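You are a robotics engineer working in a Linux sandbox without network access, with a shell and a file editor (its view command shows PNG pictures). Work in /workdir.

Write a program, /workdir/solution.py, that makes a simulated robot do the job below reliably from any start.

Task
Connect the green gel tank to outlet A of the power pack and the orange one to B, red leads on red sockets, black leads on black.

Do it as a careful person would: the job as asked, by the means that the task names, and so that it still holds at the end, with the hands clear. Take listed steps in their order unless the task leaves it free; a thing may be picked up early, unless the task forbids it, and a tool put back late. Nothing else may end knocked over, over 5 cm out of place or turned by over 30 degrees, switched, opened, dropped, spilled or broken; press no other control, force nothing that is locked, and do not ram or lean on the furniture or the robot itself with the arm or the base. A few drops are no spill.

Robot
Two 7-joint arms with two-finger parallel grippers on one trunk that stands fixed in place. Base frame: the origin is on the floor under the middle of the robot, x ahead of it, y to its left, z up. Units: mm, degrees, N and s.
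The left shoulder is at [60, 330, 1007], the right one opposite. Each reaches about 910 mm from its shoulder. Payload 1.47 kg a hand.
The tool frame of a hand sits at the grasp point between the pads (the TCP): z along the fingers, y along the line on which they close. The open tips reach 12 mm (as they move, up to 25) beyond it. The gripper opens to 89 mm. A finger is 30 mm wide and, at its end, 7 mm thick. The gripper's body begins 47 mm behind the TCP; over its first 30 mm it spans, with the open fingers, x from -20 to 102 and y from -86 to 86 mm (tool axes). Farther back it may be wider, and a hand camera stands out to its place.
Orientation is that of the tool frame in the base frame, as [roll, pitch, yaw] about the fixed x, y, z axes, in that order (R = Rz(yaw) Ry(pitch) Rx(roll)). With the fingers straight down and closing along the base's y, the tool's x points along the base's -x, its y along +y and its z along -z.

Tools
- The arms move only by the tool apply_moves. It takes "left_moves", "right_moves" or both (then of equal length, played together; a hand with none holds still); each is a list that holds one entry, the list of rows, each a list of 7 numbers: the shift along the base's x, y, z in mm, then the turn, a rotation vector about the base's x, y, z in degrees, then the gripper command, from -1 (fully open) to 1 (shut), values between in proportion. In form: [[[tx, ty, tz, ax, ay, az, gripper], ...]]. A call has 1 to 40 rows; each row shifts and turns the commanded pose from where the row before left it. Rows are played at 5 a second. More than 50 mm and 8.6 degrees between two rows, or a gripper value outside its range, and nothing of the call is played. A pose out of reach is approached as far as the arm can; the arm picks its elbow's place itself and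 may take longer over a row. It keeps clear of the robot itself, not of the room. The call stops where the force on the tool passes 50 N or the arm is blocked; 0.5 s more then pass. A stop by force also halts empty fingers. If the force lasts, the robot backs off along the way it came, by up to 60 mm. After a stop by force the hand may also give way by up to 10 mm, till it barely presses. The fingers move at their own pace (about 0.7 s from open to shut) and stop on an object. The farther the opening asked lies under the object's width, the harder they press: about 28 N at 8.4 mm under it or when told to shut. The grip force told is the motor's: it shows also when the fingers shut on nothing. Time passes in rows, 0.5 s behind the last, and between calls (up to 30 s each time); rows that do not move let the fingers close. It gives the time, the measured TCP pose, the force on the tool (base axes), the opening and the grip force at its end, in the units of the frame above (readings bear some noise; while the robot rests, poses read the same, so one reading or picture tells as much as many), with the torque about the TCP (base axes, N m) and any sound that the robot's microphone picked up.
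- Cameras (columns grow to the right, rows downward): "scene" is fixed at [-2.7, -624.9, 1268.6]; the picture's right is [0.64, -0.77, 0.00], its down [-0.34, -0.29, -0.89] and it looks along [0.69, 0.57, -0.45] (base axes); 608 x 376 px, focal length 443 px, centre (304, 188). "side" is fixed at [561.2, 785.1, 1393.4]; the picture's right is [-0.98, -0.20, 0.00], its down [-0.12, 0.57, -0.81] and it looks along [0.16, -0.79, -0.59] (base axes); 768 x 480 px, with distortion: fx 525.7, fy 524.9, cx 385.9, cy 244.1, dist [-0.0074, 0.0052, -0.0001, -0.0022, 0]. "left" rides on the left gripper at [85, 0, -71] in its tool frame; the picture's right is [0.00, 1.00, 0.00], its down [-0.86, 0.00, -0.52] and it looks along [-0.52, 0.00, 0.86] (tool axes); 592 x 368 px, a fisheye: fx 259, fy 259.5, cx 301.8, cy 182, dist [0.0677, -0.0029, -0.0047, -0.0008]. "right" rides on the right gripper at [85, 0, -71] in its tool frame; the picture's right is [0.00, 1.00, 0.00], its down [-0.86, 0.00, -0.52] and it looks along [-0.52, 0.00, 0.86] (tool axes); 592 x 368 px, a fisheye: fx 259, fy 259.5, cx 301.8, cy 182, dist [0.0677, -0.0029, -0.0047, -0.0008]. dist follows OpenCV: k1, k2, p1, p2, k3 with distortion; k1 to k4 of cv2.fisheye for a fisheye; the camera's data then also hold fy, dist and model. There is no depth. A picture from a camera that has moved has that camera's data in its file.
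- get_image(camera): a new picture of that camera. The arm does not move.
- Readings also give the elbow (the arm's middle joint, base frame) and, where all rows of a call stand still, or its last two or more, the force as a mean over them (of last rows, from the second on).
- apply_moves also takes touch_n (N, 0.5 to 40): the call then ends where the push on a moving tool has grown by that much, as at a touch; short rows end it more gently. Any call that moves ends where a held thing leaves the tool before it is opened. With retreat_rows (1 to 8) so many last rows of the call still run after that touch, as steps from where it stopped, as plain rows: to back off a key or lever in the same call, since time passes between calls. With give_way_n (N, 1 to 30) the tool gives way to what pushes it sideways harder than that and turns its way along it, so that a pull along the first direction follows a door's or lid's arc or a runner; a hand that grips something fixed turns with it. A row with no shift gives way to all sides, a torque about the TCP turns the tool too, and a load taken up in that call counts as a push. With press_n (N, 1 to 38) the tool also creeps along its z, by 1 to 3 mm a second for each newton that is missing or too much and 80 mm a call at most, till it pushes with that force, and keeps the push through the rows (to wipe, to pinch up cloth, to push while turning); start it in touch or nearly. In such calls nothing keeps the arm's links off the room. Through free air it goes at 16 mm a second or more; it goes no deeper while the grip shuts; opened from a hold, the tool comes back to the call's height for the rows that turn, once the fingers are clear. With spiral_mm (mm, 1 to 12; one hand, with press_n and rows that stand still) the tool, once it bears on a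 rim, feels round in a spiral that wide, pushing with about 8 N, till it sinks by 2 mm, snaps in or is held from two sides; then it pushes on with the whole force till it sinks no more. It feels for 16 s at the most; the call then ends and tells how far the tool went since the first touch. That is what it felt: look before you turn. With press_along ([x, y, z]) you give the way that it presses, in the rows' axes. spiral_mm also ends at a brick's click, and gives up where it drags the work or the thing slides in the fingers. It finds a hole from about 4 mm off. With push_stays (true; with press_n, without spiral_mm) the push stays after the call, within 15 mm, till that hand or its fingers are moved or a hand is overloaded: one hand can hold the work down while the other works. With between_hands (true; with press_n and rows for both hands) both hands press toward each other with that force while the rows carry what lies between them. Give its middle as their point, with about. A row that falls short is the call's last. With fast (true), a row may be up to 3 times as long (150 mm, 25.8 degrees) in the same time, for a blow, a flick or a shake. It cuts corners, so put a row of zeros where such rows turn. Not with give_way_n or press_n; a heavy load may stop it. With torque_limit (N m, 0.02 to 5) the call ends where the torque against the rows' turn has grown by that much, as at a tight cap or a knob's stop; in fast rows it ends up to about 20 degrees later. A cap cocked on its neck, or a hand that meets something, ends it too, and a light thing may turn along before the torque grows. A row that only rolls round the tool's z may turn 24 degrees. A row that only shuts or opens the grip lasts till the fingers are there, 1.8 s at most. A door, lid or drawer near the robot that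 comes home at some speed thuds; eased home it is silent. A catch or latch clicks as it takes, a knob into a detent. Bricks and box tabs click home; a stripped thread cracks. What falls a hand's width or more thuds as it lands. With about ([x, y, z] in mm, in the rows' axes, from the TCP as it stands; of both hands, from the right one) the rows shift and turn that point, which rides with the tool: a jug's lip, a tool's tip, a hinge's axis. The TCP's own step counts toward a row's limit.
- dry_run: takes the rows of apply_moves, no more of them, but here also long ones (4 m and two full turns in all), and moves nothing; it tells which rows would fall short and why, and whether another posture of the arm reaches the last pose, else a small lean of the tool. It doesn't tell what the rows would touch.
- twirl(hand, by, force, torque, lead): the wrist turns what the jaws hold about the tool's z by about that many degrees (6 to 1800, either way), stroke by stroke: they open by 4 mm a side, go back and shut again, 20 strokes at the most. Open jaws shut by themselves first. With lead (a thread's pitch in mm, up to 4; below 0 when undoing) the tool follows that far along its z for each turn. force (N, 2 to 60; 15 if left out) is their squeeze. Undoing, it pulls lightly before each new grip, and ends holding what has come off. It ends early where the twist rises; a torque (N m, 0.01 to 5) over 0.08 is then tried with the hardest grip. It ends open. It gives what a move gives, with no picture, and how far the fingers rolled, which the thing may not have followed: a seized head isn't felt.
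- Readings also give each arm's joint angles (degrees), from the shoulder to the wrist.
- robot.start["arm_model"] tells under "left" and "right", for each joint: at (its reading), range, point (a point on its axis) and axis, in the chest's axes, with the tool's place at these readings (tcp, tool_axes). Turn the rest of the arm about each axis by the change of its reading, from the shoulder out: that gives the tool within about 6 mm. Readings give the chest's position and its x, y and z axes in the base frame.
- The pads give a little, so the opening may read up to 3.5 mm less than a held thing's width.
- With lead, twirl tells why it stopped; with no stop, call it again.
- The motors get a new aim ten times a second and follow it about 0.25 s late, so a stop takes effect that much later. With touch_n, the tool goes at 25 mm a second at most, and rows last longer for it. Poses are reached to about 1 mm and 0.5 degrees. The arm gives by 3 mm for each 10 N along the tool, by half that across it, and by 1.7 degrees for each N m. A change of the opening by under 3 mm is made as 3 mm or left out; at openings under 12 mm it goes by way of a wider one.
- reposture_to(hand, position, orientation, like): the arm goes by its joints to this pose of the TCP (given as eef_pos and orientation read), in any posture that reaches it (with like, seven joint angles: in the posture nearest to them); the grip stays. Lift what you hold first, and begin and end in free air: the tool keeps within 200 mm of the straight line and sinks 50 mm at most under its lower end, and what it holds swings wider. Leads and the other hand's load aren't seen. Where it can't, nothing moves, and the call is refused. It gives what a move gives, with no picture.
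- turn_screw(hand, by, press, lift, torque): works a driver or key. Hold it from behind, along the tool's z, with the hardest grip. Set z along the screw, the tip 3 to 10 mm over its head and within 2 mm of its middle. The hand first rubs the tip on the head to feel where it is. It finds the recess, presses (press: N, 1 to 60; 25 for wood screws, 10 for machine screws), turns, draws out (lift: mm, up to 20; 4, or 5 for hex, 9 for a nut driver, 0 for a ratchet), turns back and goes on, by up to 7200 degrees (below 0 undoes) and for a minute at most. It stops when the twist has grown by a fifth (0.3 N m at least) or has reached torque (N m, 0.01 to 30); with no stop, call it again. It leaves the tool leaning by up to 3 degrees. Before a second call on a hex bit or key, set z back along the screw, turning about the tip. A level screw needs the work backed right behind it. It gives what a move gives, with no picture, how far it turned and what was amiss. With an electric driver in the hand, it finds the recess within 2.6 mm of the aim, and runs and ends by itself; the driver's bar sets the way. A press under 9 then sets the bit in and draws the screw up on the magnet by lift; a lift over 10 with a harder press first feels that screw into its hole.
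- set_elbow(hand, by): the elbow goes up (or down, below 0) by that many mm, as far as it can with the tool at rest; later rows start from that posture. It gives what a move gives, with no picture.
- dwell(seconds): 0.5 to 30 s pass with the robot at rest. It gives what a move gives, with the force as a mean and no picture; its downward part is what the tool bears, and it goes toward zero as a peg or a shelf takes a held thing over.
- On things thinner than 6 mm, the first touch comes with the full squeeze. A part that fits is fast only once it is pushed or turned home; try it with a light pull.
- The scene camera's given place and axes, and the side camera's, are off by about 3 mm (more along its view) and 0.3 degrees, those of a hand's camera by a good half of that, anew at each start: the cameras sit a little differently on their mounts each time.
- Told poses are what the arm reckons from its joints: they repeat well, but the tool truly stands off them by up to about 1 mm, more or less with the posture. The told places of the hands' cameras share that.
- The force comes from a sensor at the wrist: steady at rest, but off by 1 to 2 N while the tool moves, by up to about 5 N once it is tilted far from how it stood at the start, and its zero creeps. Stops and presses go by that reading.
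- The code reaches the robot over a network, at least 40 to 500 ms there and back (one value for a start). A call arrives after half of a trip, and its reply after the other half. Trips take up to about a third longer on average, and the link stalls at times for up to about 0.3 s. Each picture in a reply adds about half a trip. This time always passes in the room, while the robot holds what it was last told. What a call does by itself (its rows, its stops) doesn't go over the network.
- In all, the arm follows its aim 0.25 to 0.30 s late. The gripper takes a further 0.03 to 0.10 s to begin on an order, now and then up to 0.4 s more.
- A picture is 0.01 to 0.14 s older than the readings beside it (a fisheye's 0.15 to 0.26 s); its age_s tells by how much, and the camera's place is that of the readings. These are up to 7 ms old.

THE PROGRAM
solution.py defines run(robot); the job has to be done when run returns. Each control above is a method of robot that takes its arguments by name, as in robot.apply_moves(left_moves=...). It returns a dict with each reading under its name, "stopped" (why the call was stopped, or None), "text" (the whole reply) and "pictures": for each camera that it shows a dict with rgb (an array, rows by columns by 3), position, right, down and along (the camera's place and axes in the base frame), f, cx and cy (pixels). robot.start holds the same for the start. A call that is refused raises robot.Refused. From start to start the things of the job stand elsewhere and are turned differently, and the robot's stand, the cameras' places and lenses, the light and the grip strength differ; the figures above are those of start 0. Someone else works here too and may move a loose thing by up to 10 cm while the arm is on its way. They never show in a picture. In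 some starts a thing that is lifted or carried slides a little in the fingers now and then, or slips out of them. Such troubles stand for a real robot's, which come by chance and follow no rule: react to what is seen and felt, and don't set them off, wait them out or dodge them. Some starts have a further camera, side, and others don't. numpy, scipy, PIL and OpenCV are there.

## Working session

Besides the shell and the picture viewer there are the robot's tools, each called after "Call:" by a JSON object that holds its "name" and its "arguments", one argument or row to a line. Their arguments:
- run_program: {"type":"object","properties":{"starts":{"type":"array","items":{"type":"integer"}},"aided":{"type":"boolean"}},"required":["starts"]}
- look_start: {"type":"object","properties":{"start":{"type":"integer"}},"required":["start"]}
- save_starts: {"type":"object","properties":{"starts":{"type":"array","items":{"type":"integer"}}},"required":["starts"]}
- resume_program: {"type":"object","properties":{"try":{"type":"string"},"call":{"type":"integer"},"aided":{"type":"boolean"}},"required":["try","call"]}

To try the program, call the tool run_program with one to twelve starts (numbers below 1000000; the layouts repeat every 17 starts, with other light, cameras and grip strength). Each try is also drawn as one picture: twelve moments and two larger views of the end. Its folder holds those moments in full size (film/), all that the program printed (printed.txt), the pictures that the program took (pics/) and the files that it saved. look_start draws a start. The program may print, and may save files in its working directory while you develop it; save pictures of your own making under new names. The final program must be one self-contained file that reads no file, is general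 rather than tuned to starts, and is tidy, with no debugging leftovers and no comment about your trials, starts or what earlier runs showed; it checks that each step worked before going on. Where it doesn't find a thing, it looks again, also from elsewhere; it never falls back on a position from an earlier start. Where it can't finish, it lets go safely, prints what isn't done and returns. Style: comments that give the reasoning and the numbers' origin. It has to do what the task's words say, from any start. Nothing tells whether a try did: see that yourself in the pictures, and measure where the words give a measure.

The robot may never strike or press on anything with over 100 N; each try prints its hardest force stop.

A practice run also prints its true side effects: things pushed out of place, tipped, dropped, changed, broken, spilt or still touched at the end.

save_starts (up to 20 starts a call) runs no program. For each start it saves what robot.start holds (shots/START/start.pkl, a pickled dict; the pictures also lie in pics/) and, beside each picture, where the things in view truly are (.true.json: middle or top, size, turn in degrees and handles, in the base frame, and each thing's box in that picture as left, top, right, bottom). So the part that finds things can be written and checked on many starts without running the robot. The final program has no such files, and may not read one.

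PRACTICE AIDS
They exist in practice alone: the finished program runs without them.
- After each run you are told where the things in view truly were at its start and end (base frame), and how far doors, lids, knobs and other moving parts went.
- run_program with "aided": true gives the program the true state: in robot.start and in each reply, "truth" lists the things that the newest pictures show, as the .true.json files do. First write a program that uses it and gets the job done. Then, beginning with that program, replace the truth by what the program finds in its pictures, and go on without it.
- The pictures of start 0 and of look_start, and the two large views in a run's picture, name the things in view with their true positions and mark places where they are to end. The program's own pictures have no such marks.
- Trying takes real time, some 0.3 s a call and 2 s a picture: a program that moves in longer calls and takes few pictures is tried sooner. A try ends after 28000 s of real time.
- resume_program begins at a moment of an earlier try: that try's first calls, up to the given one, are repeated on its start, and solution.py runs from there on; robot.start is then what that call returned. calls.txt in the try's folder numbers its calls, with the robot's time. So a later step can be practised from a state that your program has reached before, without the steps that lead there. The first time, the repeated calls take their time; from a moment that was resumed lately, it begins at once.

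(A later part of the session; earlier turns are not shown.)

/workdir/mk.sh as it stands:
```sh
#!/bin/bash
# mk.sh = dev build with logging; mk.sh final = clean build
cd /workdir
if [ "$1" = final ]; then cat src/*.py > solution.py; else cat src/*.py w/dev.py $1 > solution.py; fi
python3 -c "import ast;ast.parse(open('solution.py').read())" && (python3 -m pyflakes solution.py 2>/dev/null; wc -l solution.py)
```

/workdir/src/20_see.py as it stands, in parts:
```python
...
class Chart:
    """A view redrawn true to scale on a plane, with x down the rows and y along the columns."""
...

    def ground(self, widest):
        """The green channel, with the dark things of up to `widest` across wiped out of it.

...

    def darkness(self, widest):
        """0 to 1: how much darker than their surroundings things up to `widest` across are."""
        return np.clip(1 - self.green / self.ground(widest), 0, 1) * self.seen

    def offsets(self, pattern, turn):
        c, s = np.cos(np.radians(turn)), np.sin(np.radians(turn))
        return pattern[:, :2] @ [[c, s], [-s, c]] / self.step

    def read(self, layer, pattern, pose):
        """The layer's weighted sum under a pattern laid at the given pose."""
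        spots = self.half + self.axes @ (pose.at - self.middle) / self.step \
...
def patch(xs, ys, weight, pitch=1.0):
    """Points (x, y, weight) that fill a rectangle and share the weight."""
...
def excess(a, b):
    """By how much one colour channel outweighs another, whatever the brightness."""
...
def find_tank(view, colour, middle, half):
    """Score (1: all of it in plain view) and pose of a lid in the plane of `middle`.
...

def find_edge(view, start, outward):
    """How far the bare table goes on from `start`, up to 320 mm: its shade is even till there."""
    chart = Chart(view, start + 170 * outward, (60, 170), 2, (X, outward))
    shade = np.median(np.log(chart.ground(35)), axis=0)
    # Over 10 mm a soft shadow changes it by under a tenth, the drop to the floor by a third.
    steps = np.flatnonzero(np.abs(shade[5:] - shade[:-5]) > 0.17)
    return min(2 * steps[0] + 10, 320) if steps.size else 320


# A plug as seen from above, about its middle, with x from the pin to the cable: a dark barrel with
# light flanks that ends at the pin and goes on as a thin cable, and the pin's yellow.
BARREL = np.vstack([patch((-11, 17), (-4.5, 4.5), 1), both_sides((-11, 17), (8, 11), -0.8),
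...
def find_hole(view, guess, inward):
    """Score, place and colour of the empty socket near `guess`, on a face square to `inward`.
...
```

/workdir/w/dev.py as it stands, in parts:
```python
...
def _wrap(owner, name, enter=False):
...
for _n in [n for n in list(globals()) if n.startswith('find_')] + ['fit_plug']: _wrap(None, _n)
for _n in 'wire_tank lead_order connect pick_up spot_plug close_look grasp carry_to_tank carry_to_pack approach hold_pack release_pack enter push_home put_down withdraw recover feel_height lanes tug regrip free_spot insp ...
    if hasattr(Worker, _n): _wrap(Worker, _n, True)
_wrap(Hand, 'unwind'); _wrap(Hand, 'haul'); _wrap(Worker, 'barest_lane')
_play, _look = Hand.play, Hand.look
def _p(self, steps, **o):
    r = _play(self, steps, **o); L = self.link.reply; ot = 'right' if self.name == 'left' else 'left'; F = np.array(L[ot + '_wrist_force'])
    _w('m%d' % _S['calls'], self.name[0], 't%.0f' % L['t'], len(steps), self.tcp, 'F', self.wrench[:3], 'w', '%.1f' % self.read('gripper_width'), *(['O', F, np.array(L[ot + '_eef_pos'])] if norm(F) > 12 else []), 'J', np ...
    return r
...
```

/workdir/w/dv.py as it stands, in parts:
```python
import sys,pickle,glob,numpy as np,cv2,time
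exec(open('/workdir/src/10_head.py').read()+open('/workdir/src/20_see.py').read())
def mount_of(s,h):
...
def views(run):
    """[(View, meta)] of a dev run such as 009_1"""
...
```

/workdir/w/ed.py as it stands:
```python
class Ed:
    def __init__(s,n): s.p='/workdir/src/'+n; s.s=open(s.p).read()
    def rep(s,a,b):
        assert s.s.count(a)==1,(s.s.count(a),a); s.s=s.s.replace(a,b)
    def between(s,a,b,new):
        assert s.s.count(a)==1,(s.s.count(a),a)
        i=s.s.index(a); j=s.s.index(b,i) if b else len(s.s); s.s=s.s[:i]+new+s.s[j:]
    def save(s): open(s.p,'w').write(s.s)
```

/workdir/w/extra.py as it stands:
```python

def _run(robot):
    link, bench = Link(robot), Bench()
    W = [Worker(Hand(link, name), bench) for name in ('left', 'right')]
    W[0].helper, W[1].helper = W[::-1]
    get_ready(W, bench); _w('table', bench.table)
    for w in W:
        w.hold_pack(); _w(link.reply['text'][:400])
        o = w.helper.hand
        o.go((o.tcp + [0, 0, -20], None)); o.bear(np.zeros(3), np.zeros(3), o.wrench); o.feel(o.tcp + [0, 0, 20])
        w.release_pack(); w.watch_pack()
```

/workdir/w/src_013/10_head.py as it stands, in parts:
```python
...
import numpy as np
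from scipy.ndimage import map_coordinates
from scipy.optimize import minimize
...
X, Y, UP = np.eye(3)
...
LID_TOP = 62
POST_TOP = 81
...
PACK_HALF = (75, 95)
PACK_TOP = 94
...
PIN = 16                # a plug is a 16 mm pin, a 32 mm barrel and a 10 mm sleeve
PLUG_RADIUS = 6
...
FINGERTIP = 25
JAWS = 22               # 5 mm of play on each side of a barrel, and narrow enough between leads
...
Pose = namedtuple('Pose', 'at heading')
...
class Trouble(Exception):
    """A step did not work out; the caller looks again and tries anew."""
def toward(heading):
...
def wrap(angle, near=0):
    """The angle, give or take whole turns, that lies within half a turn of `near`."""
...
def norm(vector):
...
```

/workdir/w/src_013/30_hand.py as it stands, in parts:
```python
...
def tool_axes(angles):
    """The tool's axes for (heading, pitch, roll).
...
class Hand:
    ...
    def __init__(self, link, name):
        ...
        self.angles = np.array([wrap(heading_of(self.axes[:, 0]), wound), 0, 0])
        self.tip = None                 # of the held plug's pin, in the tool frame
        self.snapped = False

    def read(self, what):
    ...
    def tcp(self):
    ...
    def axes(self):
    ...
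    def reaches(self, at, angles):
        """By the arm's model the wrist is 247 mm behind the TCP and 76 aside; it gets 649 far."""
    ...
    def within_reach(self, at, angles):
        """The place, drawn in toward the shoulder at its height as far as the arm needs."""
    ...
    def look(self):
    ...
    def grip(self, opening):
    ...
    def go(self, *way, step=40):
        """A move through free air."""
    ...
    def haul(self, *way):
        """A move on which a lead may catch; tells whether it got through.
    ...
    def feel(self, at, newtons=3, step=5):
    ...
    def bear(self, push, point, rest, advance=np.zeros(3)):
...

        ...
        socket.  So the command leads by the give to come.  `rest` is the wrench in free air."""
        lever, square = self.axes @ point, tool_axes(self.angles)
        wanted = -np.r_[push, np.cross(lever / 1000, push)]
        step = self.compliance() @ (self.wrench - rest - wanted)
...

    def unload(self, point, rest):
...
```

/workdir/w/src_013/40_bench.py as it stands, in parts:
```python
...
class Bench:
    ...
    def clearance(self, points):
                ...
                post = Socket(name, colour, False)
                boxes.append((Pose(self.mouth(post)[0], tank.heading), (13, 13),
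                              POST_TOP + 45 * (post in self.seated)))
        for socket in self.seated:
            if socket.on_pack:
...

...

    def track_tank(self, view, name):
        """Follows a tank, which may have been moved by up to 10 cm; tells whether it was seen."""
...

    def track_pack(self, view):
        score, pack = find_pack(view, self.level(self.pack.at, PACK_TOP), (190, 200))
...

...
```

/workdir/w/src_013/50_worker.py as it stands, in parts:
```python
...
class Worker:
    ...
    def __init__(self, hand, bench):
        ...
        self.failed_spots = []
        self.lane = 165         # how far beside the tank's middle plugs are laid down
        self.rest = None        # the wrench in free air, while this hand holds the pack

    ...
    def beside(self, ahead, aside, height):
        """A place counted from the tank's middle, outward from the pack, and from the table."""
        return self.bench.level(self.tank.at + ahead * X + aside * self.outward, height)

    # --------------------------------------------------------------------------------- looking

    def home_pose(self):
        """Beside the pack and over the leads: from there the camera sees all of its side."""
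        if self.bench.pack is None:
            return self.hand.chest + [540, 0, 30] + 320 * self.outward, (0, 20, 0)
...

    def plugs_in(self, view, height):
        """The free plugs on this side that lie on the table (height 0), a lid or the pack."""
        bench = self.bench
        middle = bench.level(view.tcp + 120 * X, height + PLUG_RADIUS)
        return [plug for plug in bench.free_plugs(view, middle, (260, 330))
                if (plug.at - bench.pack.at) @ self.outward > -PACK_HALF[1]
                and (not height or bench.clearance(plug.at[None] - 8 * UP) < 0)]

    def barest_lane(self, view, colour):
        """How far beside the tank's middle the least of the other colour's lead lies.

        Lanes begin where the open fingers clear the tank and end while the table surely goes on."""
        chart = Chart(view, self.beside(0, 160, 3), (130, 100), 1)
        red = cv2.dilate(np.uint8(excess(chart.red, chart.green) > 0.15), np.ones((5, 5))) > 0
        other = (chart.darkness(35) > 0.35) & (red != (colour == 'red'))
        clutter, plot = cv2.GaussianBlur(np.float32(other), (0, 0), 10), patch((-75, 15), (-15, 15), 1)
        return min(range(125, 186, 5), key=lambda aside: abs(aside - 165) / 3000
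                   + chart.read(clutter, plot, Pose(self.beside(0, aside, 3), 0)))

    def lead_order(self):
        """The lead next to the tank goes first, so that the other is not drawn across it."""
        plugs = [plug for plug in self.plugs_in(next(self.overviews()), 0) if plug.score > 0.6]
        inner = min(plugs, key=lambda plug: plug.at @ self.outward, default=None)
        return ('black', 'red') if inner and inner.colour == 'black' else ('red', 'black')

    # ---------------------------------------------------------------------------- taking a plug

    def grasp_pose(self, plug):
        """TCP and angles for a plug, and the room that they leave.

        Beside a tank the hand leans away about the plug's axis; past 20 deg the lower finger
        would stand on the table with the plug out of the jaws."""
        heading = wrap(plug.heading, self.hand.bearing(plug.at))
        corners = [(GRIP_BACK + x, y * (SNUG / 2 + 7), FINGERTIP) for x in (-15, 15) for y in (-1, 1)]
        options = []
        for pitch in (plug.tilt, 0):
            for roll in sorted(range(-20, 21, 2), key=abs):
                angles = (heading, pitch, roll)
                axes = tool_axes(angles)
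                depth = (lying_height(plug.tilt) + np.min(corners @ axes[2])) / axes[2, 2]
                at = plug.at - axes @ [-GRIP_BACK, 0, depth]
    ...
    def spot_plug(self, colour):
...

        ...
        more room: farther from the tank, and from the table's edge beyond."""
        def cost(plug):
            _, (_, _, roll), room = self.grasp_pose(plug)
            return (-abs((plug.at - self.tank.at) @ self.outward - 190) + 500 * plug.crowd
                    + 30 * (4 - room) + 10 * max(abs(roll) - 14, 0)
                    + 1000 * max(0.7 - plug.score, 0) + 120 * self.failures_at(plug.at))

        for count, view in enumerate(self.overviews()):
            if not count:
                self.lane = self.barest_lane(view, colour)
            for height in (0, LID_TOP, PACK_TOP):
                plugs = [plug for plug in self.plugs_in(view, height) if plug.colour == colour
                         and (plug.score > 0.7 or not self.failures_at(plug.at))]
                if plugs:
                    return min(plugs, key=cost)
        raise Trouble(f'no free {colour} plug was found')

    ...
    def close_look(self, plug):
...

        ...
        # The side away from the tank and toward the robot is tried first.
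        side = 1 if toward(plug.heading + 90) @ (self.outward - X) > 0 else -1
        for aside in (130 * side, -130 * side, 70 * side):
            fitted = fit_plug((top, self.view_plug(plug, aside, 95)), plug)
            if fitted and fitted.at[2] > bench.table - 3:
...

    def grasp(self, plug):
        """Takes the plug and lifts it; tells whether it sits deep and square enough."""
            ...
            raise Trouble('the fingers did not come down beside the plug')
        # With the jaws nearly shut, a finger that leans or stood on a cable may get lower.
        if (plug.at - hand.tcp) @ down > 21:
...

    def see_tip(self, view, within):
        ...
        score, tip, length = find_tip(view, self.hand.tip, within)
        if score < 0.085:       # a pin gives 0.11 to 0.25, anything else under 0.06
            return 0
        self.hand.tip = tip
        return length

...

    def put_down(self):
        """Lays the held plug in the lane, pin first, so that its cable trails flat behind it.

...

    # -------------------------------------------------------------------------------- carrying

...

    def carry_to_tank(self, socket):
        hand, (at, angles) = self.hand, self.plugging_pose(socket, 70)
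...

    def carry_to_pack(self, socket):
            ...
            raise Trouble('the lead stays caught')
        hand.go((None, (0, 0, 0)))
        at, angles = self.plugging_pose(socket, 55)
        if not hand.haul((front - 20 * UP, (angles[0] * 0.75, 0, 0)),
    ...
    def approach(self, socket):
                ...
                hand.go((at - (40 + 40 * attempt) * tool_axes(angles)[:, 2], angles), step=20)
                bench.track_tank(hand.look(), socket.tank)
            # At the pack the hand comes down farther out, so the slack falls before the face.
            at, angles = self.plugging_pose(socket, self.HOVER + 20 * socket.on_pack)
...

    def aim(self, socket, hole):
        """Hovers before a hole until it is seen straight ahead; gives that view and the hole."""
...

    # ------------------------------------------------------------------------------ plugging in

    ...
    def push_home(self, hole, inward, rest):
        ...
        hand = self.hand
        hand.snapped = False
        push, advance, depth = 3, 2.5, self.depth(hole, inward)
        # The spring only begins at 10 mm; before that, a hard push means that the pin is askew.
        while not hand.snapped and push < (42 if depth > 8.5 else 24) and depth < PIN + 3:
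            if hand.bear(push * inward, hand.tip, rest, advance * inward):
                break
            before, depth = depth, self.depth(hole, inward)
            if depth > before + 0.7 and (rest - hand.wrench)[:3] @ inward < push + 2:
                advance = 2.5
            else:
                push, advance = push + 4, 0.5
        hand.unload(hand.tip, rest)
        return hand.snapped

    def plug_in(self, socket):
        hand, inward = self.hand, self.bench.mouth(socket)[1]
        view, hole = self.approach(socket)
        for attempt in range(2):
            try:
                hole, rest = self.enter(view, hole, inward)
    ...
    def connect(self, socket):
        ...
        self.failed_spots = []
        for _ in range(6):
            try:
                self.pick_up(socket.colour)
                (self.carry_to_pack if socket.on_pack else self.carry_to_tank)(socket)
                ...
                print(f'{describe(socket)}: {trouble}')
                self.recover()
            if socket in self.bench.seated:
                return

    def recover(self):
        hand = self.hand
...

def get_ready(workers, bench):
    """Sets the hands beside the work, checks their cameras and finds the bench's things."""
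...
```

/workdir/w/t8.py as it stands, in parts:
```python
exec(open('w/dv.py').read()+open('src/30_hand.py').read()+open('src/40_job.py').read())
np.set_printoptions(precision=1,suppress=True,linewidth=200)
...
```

View /workdir/start0/pics/000_side.png

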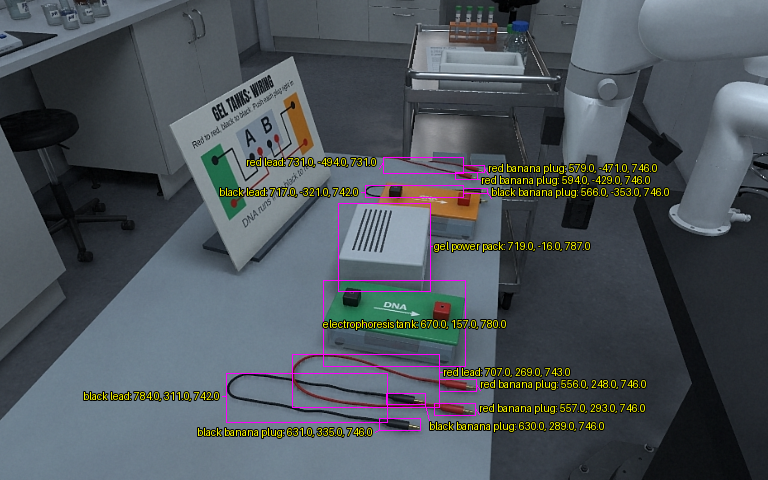

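```bash
cd /workdir && python3 w/ev.py 013_20 013_21 013_22 013_23 013_24 013_25 013_26 013_28 013_29 013_31 013_32 013_33; ls runs/013_start25 runs/013_start25/film; cat w/res.py; nproc; free -g
```

```text
013_20 |grT@21 |grP@56 |gbT@111 |gbP@149 |obT@200 close_look:the right arm was stopped: s@202; |obP@240 close_look:the right arm was stopped: s@242; |orT@296 |orP@332 real 1498.36
013_21 |grT@22 spiral@m46 |grP@60 |gbT@117 spiral@m141 |gbP@155 |obT@207 close_look:the right arm was stopped: s@209; |obP@249 close_look:the right arm was stopped: s@251; pick_up:the plug sits badly in the f@265; |orT@326 |orP@361 real 1594.93
013_22 |grT@22 spiral@m50 |grP@64 |gbT@119 |gbP@157 |obT@212 |obP@247 |orT@390 |orP@427 real 1992.18
013_23 |grT@21 spiral@m46 |grP@60 |gbT@112 |gbP@152 |obT@204 close_look:the right arm was stopped: s@206; |obP@248 close_look:the right arm was stopped: s@250; |orT@308 |orP@346 real 1556.89
013_24 |grT@22 |grP@57 |gbT@111 |gbP@149 |obT@203 close_look:the right arm was stopped: s@205; |obP@248 close_look:the right arm was stopped: s@250; |orT@303 |orP@340 real 1657.36
013_25 |grT@22 approach:the socket was not found')@50; spiral@m86 |grP@100 |gbT@151 |gbP@194 |obT@246 close_look:the right arm was stopped: s@248; approach:the socket was not found')@279; close_look:the plug is not where it was@291; close_look:the right arm was stopped: s@296; close_look:the right arm was stopped: s@301; pick_up:the plug sits badly in the f@315; |orT@324 |orP@360 grasp:the fingers shut on no plug'@372; grasp:the fingers shut on no plug'@387; grasp:the fingers shut on no plug'@402; grasp:the fingers shut on no plug'@417; grasp:the fingers did not come dow@428; pick_up:the plug sits badly in the f@445; real 1685.20
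013_26 |grT@23 |grP@61 approach:the socket was not found')@97; approach:the socket was not found')@142; approach:the socket was not found')@188; |gbT@251 |gbP@289 approach:the socket was not found')@327; approach:the socket was not found')@375; grasp:the fingers shut on no plug'@396; approach:the socket was not found')@437; |obT@506 close_look:the right arm was stopped: s@508; |obP@551 close_look:the right arm was stopped: s@553; |orT@612 |orP@648 real 3613.39
013_28 |grT@21 |grP@59 |gbT@143 |gbP@180 |obT@232 |obP@269 close_look:the right arm was stopped: s@271; |orT@495 |orP@531 real 2532.06
013_29 |gbT@23 approach:the pin is not seen between @42; |gbP@89 |grT@144 spiral@m171 |grP@186 close_look:the plug is not where it was@189; carry_to_pack:a pose is out of reach')@209; close_look:the plug is not where it was@221; close_look:the plug is not where it was@227; |obT@287 close_look:the right arm was stopped: s@289; |obP@328 close_look:the right arm was stopped: s@330; approach:the socket was not found')@370; approach:the socket was not found')@417; approach:the socket was not found')@464; approach:the socket was not found')@511; approach:the socket was not found')@558; |orT@567 |orP@602 carry_to_pack:the lead stays caught')@638; approach:the socket was not found')@683; approach:the socket was not found')@731; approach:the socket was not found')@778; pick_up:the plug sits badly in the f@798; grasp:the fingers did not come dow@817; real 4450.80
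013_31 |grT@21 approach:the socket was not found')@49; pick_up:the plug sits badly in the f@72; grasp:the fingers did not come dow@89; |grP@128 close_look:the plug is not where it was@131; |gbT@184 |gbP@221 |obT@274 close_look:the right arm was stopped: s@276; |obP@315 close_look:the right arm was stopped: s@317; |orT@369 |orP@404 real 1901.32
013_32 |grT@21 |grP@58 |gbT@115 |gbP@151 |obT@206 close_look:the right arm was stopped: s@208; close_look:the right arm was stopped: s@213; approach:the socket was not found')@242; |obP@296 close_look:the right arm was stopped: s@298; close_look:the right arm was stopped: s@303; close_look:the right arm was stopped: s@308; close_look:the right arm was stopped: s@313; close_look:the right arm was stopped: s@318; close_look:the right arm was stopped: s@323; |orT@326 |orP@361 real 1729.57
013_33 |grT@21 spiral@m45 |grP@58 |gbT@137 |gbP@176 |obT@232 close_look:the right arm was stopped: s@234; close_look:the right arm was stopped: s@239; approach:the socket was not found')@273; pick_up:the plug sits badly in the f@296; grasp:the fingers did not come dow@313; close_look:the right arm was stopped: s@318; |orT@321 |orP@357 real 1538.79
runs/013_start25:
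calls.txt
film
film.png
log.txt
pics
printed.txt
solution.py
states.pkl
views.pkl

runs/013_start25/film:
00_0s.png
01_53s.png
02_80s.png
03_120s.png
04_174s.png
05_223s.png
06_323s.png
07_400s.png
08_566s.png
09_782s.png
10_868s.png
11_991s.png
# res.py RUN_START CALL 'python using W (workers), bench' -> dev build that goes on from that call's saved state
import sys,pickle,subprocess
st=pickle.load(open('/workdir/runs/'+sys.argv[1].replace('_','_start')+'/states.pkl','rb'))[int(sys.argv[2])]
code='\n'.join('    '+l for l in sys.argv[3].split('\n'))
open('/workdir/w/extra.py','w').write(f"\ndef _run(robot):\n    _S['calls'] = {sys.argv[2]}\n    W, bench = _restore(robot, {st!r})\n{code}\n")
subprocess.run(['/workdir/mk.sh','w/extra.py'])
2
               total        used        free      shared  buff/cache   available
Mem:               3           0           3           0           0           3
Swap:              0           0           0
```

```bash
cd /workdir && cat > /tmp/e1.py <<'EOF'
import sys; sys.path.insert(0,'/workdir/w')
from ed import Ed
e=Ed('20_see.py')
e.between("    def ground(self, widest):","    def offsets(self",'''    def darkness(self, widest):
        """0 to 1: how much darker than their surroundings things up to `widest` across are.

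        Green is used because red and black leads are equally dark in it."""
        size = int(widest / self.step) | 1
        ground = cv2.morphologyEx(cv2.GaussianBlur(self.green, (0, 0), 1.2 / self.step), cv2.MORPH_CLOSE,
                                  cv2.getStructuringElement(cv2.MORPH_ELLIPSE, (size, size)))
        return np.clip(1 - self.green / ground, 0, 1) * self.seen

''')
e.between("def find_edge(view","# A plug as seen from above",'''def find_edge(view, start, outward):
    """How far the bare table goes on from `start`, up to 300 mm: its shade is even till there."""
    chart = Chart(view, start + 160 * outward, (120, 160), 1, (X, outward))
    # The median along the table's depth leaves only narrow dips of the cables, which are closed.
    shade = grey_closing(np.median(np.log(chart.green), axis=0), 13)
    # Within 10 mm a soft shadow changes the shade by a tenth, the drop to the floor by a half.
    steps = np.flatnonzero(np.abs(shade[10:] - shade[:-10]) > 0.25)
    return min(steps[0] + 10, 300) if steps.size else 300


''')
e.save()
e=Ed('10_head.py'); e.rep("import map_coordinates","import grey_closing, map_coordinates"); e.save()
EOF
python3 /tmp/e1.py; cat > w/t11.py <<'EOF'
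import sys,re; sys.path.insert(0,'/workdir/w')
from dv import *
for r in '20 21 22 23 24 25 26 28 29 31 32 33'.split():
    get,M=views('013_'+r); o=[]
    for l in open(f'/workdir/runs/013_start{r}/log.txt').read().split('> lead_order')[1:]:
        n=int(re.search(r' v(\d+) ',l)[1]); v,m=get(n); sd=1 if m['hand']=='left' else -1
        c=np.array(re.search(r'find_tank .*?-> \(\S+ \(\[(.*?)\]',l)[1].split(),float); c[2]=740
        far=max(((t['centre']-c)@Y*sd) for t in m['truth'] if 'plug' in t['name'])
        o.append((m['hand'],100+find_edge(v,c+100*sd*Y,sd*Y),round(far)))
    print(r,o)
EOF
python3 w/t11.py
```

```text
20 [('left', 400, 247), ('right', np.int64(302), 248)]
21 [('left', 400, 232), ('right', np.int64(299), 229)]
22 [('left', 400, 223), ('right', np.int64(295), 252)]
23 [('left', 400, 289), ('right', np.int64(303), 227)]
24 [('left', 400, 263), ('right', np.int64(292), 262)]
25 [('left', np.int64(396), 235), ('right', np.int64(291), 241)]
26 [('left', 400, 234), ('right', np.int64(286), 193)]
28 [('left', 400, 262), ('right', np.int64(293), 224)]
29 [('left', np.int64(396), 142), ('right', np.int64(299), 261)]
31 [('left', 400, 259), ('right', np.int64(306), 257)]
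32 [('left', 400, 273), ('right', np.int64(294), 232)]
33 [('left', 400, 294), ('right', np.int64(291), 253)]
```

```bash
cd /workdir && cat w/push2.py | head -30; python3 w/push2.py 013_20 013_21 013_22 013_23 013_24 013_25 013_26 013_28 013_29 013_31 013_32 013_33 | cut -c1-260
```

```text
import re,sys,numpy as np
def vec(s): return np.array([float(x) for x in s.split()])
res=[]
for r in sys.argv[1:]:
    L=open('/workdir/runs/'+r.replace('_','_start')+'/log.txt').read().split('\n');tipx=0
    for i,l in enumerate(L):
        m=re.search(r'find_tip .* -> \((\S+) \[(.*?)\]',l)
        if m and float(m[1])>0.085: tipx=vec(m[2])[0]
        if '> push_home' in l:
            a=re.findall(r'\[([^\]]*)\]',l);hole=vec(a[0]);inw=vec(a[1]);inw/=np.linalg.norm(inw);rest=vec(a[2])[:3];seq=[]
            for m in L[i+1:]:
                if '< push' in m or '!!' in m: break
                b=re.findall(r'\[([^\]]*)\]',m)
                if ' m' in m: seq.append(((vec(b[0])-hole)@inw-tipx,(rest-vec(b[1]))@inw,'snap' in m))
            k=[j for j,s in enumerate(seq) if s[2]]
            f=[s for s in seq[:k[0] if k else 99] if s[1]>9.5]
            res.append((r[4:],'T' if abs(inw[2])>.5 else 'P',bool(k),f[0][0] if f else None,seq[k[0]][0] if k else None,max(s[1] for s in seq)))
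for kind in 'TP':
    print(kind,'first depth over 9.5 N:',' '.join('%.1f%s'%(x[3],'' if x[2] else '*') for x in sorted([x for x in res if x[1]==kind and x[3]],key=lambda x:x[3])))
    print(kind,'snap depth',np.percentile([x[4] for x in res if x[1]==kind and x[2]],[0,10,50,90,100]).round(1),'peak',np.percentile([x[5] for x in res if x[1]==kind and x[2]],[0,10,50,90,100]).round(1))
T first depth over 9.5 N: 9.3 9.8 10.0 10.0 10.0 10.1 10.1 10.1 10.2 10.2 10.2 10.2 10.2 10.3 10.3 10.4 10.4 10.4 10.4 10.4 10.5 10.5 10.5 10.5 10.5 10.6 10.6 10.7 10.8 10.8 10.8 10.9 10.9 10.9 11.0 11.0 11.1 11.1 11.2 11.2 11.3 11.6 11.7 11.8 11.9
T snap depth [14.6 15.2 15.9 16.1 16.4] peak [10.4 13.3 18.2 21.6 26.9]
P first depth over 9.5 N: 4.3* 4.7* 5.2* 5.5* 5.7* 6.0* 7.7 7.8* 8.2* 8.5 9.2 9.3 9.5 9.6 9.7 9.9 10.0 10.1 10.2 10.2 10.3 10.4 10.5 10.5 10.5 10.5 10.5 10.6 10.6 10.7 10.7 10.8 10.8 10.8 11.0 11.1 11.1 11.3 11.3 11.3 11.4 11.8 11.9 12.0
P snap depth [14.4 14.9 15.9 16.2 17.2] peak [ 9.5 10.5 18.8 23.1 31. ]
```

```bash
cd /workdir && cat > /tmp/e2.py <<'EOF'
import sys; sys.path.insert(0,'/workdir/w')
from ed import Ed
e=Ed('30_hand.py')
e.rep("""        self.tip = None                 # of the held plug's pin, in the tool frame
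""","""        self.tip = None                 # of the held plug's pin, in the tool frame
        self.lean = 0                   # about tool y, while a pin that sits askew is pushed in
""")
e.rep("""        lever, square = self.axes @ point, tool_axes(self.angles)
""","""        lever = self.axes @ point
        square = tool_axes(self.angles) @ Rotation.from_rotvec(self.lean * Y, degrees=True).as_matrix()
""")
e.save()
e=Ed('40_bench.py')
e.rep("""                boxes.append((Pose(self.mouth(post)[0], tank.heading), (13, 13),
                              POST_TOP + 45 * (post in self.seated)))
""","""                # A seated plug and the upright start of its cable stand 70 mm above the post.
                boxes.append((Pose(self.mouth(post)[0], tank.heading), (13, 13),
                              POST_TOP + 70 * (post in self.seated)))
""")
e.between("    def track_tank(self","    def track_pack",'''    def track_tank(self, view, name, least=0.4):
        """Follows a tank, which may have been moved by up to 10 cm, if it scores the `least`."""
        known = self.tanks[name]
        score, tank = find_tank(view, name, self.level(known.at, LID_TOP), (230, 180))
        if score > least:
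            self.tanks[name] = Pose(tank.at, known.heading + wrap(2 * (tank.heading - known.heading)) / 2)

''')
e.save()

e=Ed('50_worker.py')
e.rep("""        self.lane = 165         # how far beside the tank's middle plugs are laid down
""","""        self.edge = None        # how far outward the bare table goes
""")
e.rep("""        return self.bench.level(self.tank.at + ahead * X + aside * self.outward, height)
""","""        return self.bench.level(self.tank.at + ahead * X + aside * self.outward, height)

    def lifted(self, height):
        \"\"\"The place over the hand's present one that is at least this high.\"\"\"
        hand = self.hand
        return hand.within_reach([*hand.tcp[:2], max(hand.tcp[2], self.bench.table + height)], hand.angles)
""")
e.between("    def plugs_in(self","    # ---------------------------------------------------------------------------- taking a plug",'''    def plugs_in(self, view, height):
        """The free plugs on this side that lie on the table (height 0), a lid or the pack.

        Plugs score about 1; things beyond the table's edge that look like one reach 0.75."""
        bench = self.bench
        middle = bench.level(view.tcp + 120 * X, height + PLUG_RADIUS)
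        return [plug for plug in bench.free_plugs(view, middle, (260, 330))
                if (plug.at - bench.pack.at) @ self.outward > -PACK_HALF[1]
                and (plug.at @ self.outward < self.edge + 15 or plug.score > 0.9)
                and (not height or bench.clearance(plug.at[None] - 8 * UP) < 0)]

    def size_up(self):
        """Notes where the table ends, and gives the leads' colours in the order to take them.

        The lead next to the tank goes first, so that the other is not drawn across it."""
        view = next(self.overviews())
        start = self.beside(0, 100, 0)
        self.edge = start @ self.outward + find_edge(view, start, self.outward)
        plugs = [plug for plug in self.plugs_in(view, 0) if plug.score > 0.6]
        inner = min(plugs, key=lambda plug: plug.at @ self.outward, default=None)
        return ('black', 'red') if inner and inner.colour == 'black' else ('red', 'black')

    def bare_spot(self, view, colour):
        """A place beside the tank that is clear of all plugs and of the other colour's lead."""
        chart = Chart(view, self.beside(0, 190, 3), (130, 110), 1)
        red = cv2.dilate(np.uint8(excess(chart.red, chart.green) > 0.15), np.ones((5, 5))) > 0
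        other = (chart.darkness(35) > 0.35) & (red != (colour == 'red'))
        clutter = cv2.GaussianBlur(np.float32(other), (0, 0), 10)
        plugs = self.plugs_in(view, 0)

        def cost(spot):
            return (chart.read(clutter, patch((-35, 45), (-15, 15), 1, 3), Pose(spot, 0))
                    + sum(np.all(np.abs(plug.at - spot)[:2] < (70, 35)) for plug in plugs)
                    + 5 * (spot @ self.outward > self.edge - 50)
                    + norm(spot - self.beside(-50, 165, 3)) / 3000)

        # From 125 mm on, the open fingers clear the tank whichever way the plug comes to lie.
        return min((self.beside(ahead, aside, 3) for ahead in (-50, -10) for aside in range(125, 251, 5)),
                   key=cost)

''')
e.between("        def cost(plug):","        raise Trouble(f'no free",'''        def cost(plug):
            _, (_, _, roll), room = self.grasp_pose(plug)
            return (-min(abs((plug.at - self.tank.at) @ self.outward - 190), 120) + 500 * plug.crowd
                    + 30 * (4 - room) + 10 * max(abs(roll) - 14, 0)
                    + 1000 * max(0.9 - plug.score, 0) + 120 * self.failures_at(plug.at))

        for view in self.overviews():
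            for height in (0, LID_TOP, PACK_TOP):
                plugs = [plug for plug in self.plugs_in(view, height) if plug.colour == colour
                         and (plug.score > 0.7 or not self.failures_at(plug.at))]
                if plugs:
                    return min(plugs, key=cost)
''')
e.rep("""        side = 1 if toward(plug.heading + 90) @ (self.outward - X) > 0 else -1
        for aside in (130 * side, -130 * side, 70 * side):
""","""        left = toward(plug.heading + 90)
        for aside in np.array([130, 95, -130, -95]) * (1 if left @ (self.outward - X) > 0 else -1):
            # Other furniture may stand beyond the table's edge.
            if (plug.at + aside * left) @ self.outward > max(self.edge + 40, plug.at @ self.outward):
                continue
""")
e.between("    def grasp(self, plug):","        # With the jaws nearly shut, a finger",'''    def straddle(self, at, angles):
        """Brings the open fingers down on both sides of a plug.

        A fingertip may stand on a cable, which lies 4 mm high.  If it meets another plug, 8 mm or
        more, the fingers come down farther along and push that one away as they slide back."""
        hand, down = self.hand, tool_axes(angles)[:, 2]
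        hand.go((at - 75 * down, angles))
        for shift in np.outer((0, 35, -35), toward(angles[0])):
            start = at + shift
            if self.bench.room(start, angles) < 0 or not hand.reaches(start, angles):
                continue
            hand.go((start - 30 * down, None), step=20)
            if not hand.feel(start - 14 * down):
                hand.feel(start + 6 * down, step=2)
            if (start - hand.tcp) @ down < 5.5:
                if shift.any():
                    hand.go((hand.tcp - 2 * down, None))
                    hand.feel(hand.tcp - shift, newtons=5, step=3)
                    hand.feel(at + 6 * down, step=2)
                return
            hand.go((start - 30 * down, None), step=20)
        raise Trouble('the fingers did not come down beside the plug')

    def grasp(self, plug):
        """Takes the plug and lifts it; tells whether it sits deep and square enough."""
        hand = self.hand
        at, angles, room = self.grasp_pose(plug)
        if room < 0:
            raise Trouble('there is no room for the fingers at the plug')
        along, _, down = tool_axes(angles).T
        self.straddle(at, angles)
''')
e.rep("""        if score < 0.085:       # a pin gives 0.11 to 0.25, anything else under 0.06
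            return 0
""","""        # A pin gives 0.11 to 0.25, anything else under 0.06; against the green lid it is as faint.
        if score < (0.04 if norm(tip - self.hand.tip) < 2 else 0.085):
            return 0
""")
e.between("    def put_down(self):","    # -------------------------------------------------------------------------------- carrying",'''    def lay_out(self, colour):
        """Brings the held plug to a bare spot, pin first, so that its cable trails flat behind it.

        If the lead catches on the way, the hand stays where it is."""
        hand, level = self.hand, self.bench.level
        home, angles = self.home_pose()
        if hand.holds_plug() and hand.haul(
                (self.lifted(170), None),
                (self.beside(-60, 150, 190), (0, min(hand.angles[1], 20), hand.angles[2])),
                (level(home, 210), angles)):
            spot = self.bare_spot(hand.look(), colour)
            start = hand.within_reach(level(spot + 130 * X, 50), (0, 0, 0))
            if hand.haul((start + 50 * UP, (0, 0, 0))):
                hand.feel(start, step=10)
                hand.feel(level(spot, 45), newtons=2.5, step=10)

    def let_go(self):
        """Sets a held plug down on whatever lies under the hand, and backs off with open jaws."""
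        hand = self.hand
        if hand.holds_plug():
            hand.go((None, (hand.angles[0], 0, 0)))
            hand.feel(self.bench.level(hand.tcp, FINGERTIP - 5), newtons=6)
        hand.grip(JAWS)
        hand.go((hand.within_reach(hand.tcp - 50 * hand.axes[:, 2], hand.angles), None), step=15)

''')
e.between("    def carry_to_tank(self","        hand.go((None, (0, 0, 0)))\n        at, angles = self.plugging_pose(socket, 55)",'''    def lift_off(self):
        """Lifts the plug with some give toward its cable; over the tank, clear of the seated ones."""
        hand = self.hand
        height = 110 if (hand.tcp - self.tank.at) @ self.outward > 75 else 170
        hand.go((hand.within_reach(self.lifted(height) + 30 * X, hand.angles), None), step=25)

    def hoist(self, ahead, aside, top):
        """Lifts the lead from beyond a corner of the tank; tells whether it came up freely.

        A lead that lies round a corner catches under the lid's rim when pulled any other way."""
        pitched = (0, 45, 0)            # like this the hand reaches 140 mm farther
        return self.hand.haul(*((self.hand.within_reach(self.beside(ahead, aside, height), pitched), pitched)
                                for height in (200, top)))

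    def carry_to_tank(self, socket):
        """Goes straight to the post, unless the lead lies close along the tank or catches."""
        hand, bench = self.hand, self.bench
        at, angles = self.plugging_pose(socket, 70)
        near, rolled = bench.level(at + 110 * self.outward, 180), (0, 20, angles[2])
        # A lead of 470 mm lies in a U, so it runs on straight for half of that.
        leg = bench.level(hand.tcp, 0) + np.outer(range(0, 240, 10), toward(hand.angles[0]))
        self.lift_off()
        for corner in [None] * int(bench.clearance(leg) > 30) + [(100, 170), (170, 70)]:
            # Rolling first keeps the tool off the forearm's line, where the wrist would flip.
            if (not corner or self.hoist(*corner, 260)) and hand.haul(
                    (hand.within_reach((self.lifted(140) + near) / 2, rolled), rolled),
                    (near, (0, 80, angles[2])), (at, angles)):
                return
            hand.go((None, (hand.angles[0], min(hand.angles[1], 40), hand.angles[2])))
        raise Trouble('the lead stays caught')

    def carry_to_pack(self, socket):
        """Lifts the lead until it hangs free, from each corner in turn, and brings it across."""
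        hand, level = self.hand, self.bench.level
        front = self.beside(-90, 75, 340)
        self.lift_off()
        hand.go((self.beside(100, 130, 190), (0, 45, 0)), step=25)
        for corner in ((120, 130), (150, -70), (-150, 130)):
            if self.hoist(*corner, 370) and hand.haul((front, None)):
                break
            # Toward the post the cable goes slack.
            hand.go((level((3 * hand.tcp + self.tank.at) / 4, 210), None), step=15)
        else:
            raise Trouble('the lead stays caught')
''')
e.rep("""                bench.track_tank(hand.look(), socket.tank)
""","""                bench.track_tank(hand.look(), socket.tank, least=0.2)       # the fingers hide half
""")
e.between("    def aim(self","    # ------------------------------------------------------------------------------ plugging in",'''    def aim(self, socket, guess):
        """Hovers before a hole until it is seen straight ahead; gives that view and the hole.

        The gap between the fingers shows only 5 mm to each side, so the hand sweeps sideways."""
        hand, inward = self.hand, self.bench.mouth(socket)[1]
        square = tool_axes(hand.angles)
        for hole in guess + np.outer((0, 7, -7, 14, -14), square[:, 1]):
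            for _ in range(3):
                at = hole - self.HOVER * inward - square @ hand.tip
                if norm(at - hand.tcp) > 2:
                    hand.go((at, None), step=6)
                view = hand.look()
                if not self.see_tip(view, 8):
                    raise Trouble('the pin is not seen between the fingers')
                score, seen, colour = find_hole(view, hole, inward)
                if score < 0.1 or colour != socket.colour:
                    break
                if norm(seen - hole) < 5:
                    return view, seen
                hole = seen
        return None

''')
e.between("        hand.snapped = False\n        push, advance","    def plug_in(self",'''        hand.snapped = False
        push, advance, depth = 3, 2.5, self.depth(hole, inward)
        leans = [4, -4]         # the weight of the lead tips the pin up in the jaws, seldom down
        while not hand.snapped and push < (42 if depth > 8.8 else 24) and depth < PIN + 3:
            if hand.bear(push * inward, hand.tip, rest, advance * inward):
                break
            before, depth = depth, self.depth(hole, inward)
            if depth > before + 0.7 and (rest - hand.wrench)[:3] @ inward < push + 2:
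                advance = 2.5
            elif depth < 8.8 and push > 10 and leans:
                # The spring only begins at 10 mm; a stall before that means that the pin is askew.
                hand.lean, push, advance = leans.pop(0), 3, 0.5
            else:
                push, advance = push + 4, 0.5
        hand.unload(hand.tip, rest)
        hand.lean = 0
        return hand.snapped

''')
e.rep("        for _ in range(6):\n            try:\n                self.pick_up","        for _ in range(4):\n            try:\n                self.pick_up")
e.rep("                self.recover()\n","                self.recover(socket.colour)\n")
e.between("    def recover(self):","def get_ready",'''    def recover(self, colour):
        """Lays down what the hand holds and clears it; a step that fails holds up no later one."""
        for step in (lambda: self.lay_out(colour), self.let_go, self.go_home):
            try:
                step()
            except Trouble as trouble:
                print(f'While clearing the {self.hand.name} hand: {trouble}')

    def wire_tank(self):
        """Goes through both leads twice: a plug that was hemmed in may be free the second time."""
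        for colour in 2 * self.size_up():
            post, outlet = (Socket(self.tank_name, colour, on_pack) for on_pack in (False, True))
            if post not in self.bench.seated:
                self.connect(post)
            if post in self.bench.seated and outlet not in self.bench.seated:
                self.connect(outlet)


''')
e.save()
s=open('/workdir/w/dev.py').read()
s=s.replace("'wire_tank lead_order connect","'wire_tank size_up hoist lay_out let_go straddle connect").replace("_wrap(Worker, 'barest_lane')","_wrap(Worker, 'bare_spot')")
s=s.replace("*[k for k in o if k in ('spiral_mm', 'push_stays')],","*[k for k in o if k in ('spiral_mm', 'push_stays')], 'lean%d' % self.lean if self.lean else '',")
open('/workdir/w/dev.py','w').write(s)
EOF
python3 /tmp/e2.py && ./mk.sh
```

```text
1398 solution.py
```

```bash
cd /workdir && rm -rf w/src_014 && cp -r src w/src_014 && python3 -c "
import random; random.seed(5)
print([17*random.randrange(100,58000)+l for l in (0,1,2,4,8,9,10,12,13,14,15,16)])"
```

```text
[695674, 286281, 828123, 401136, 887629, 770942, 939243, 826025, 728140, 592226, 34015, 937957]
```

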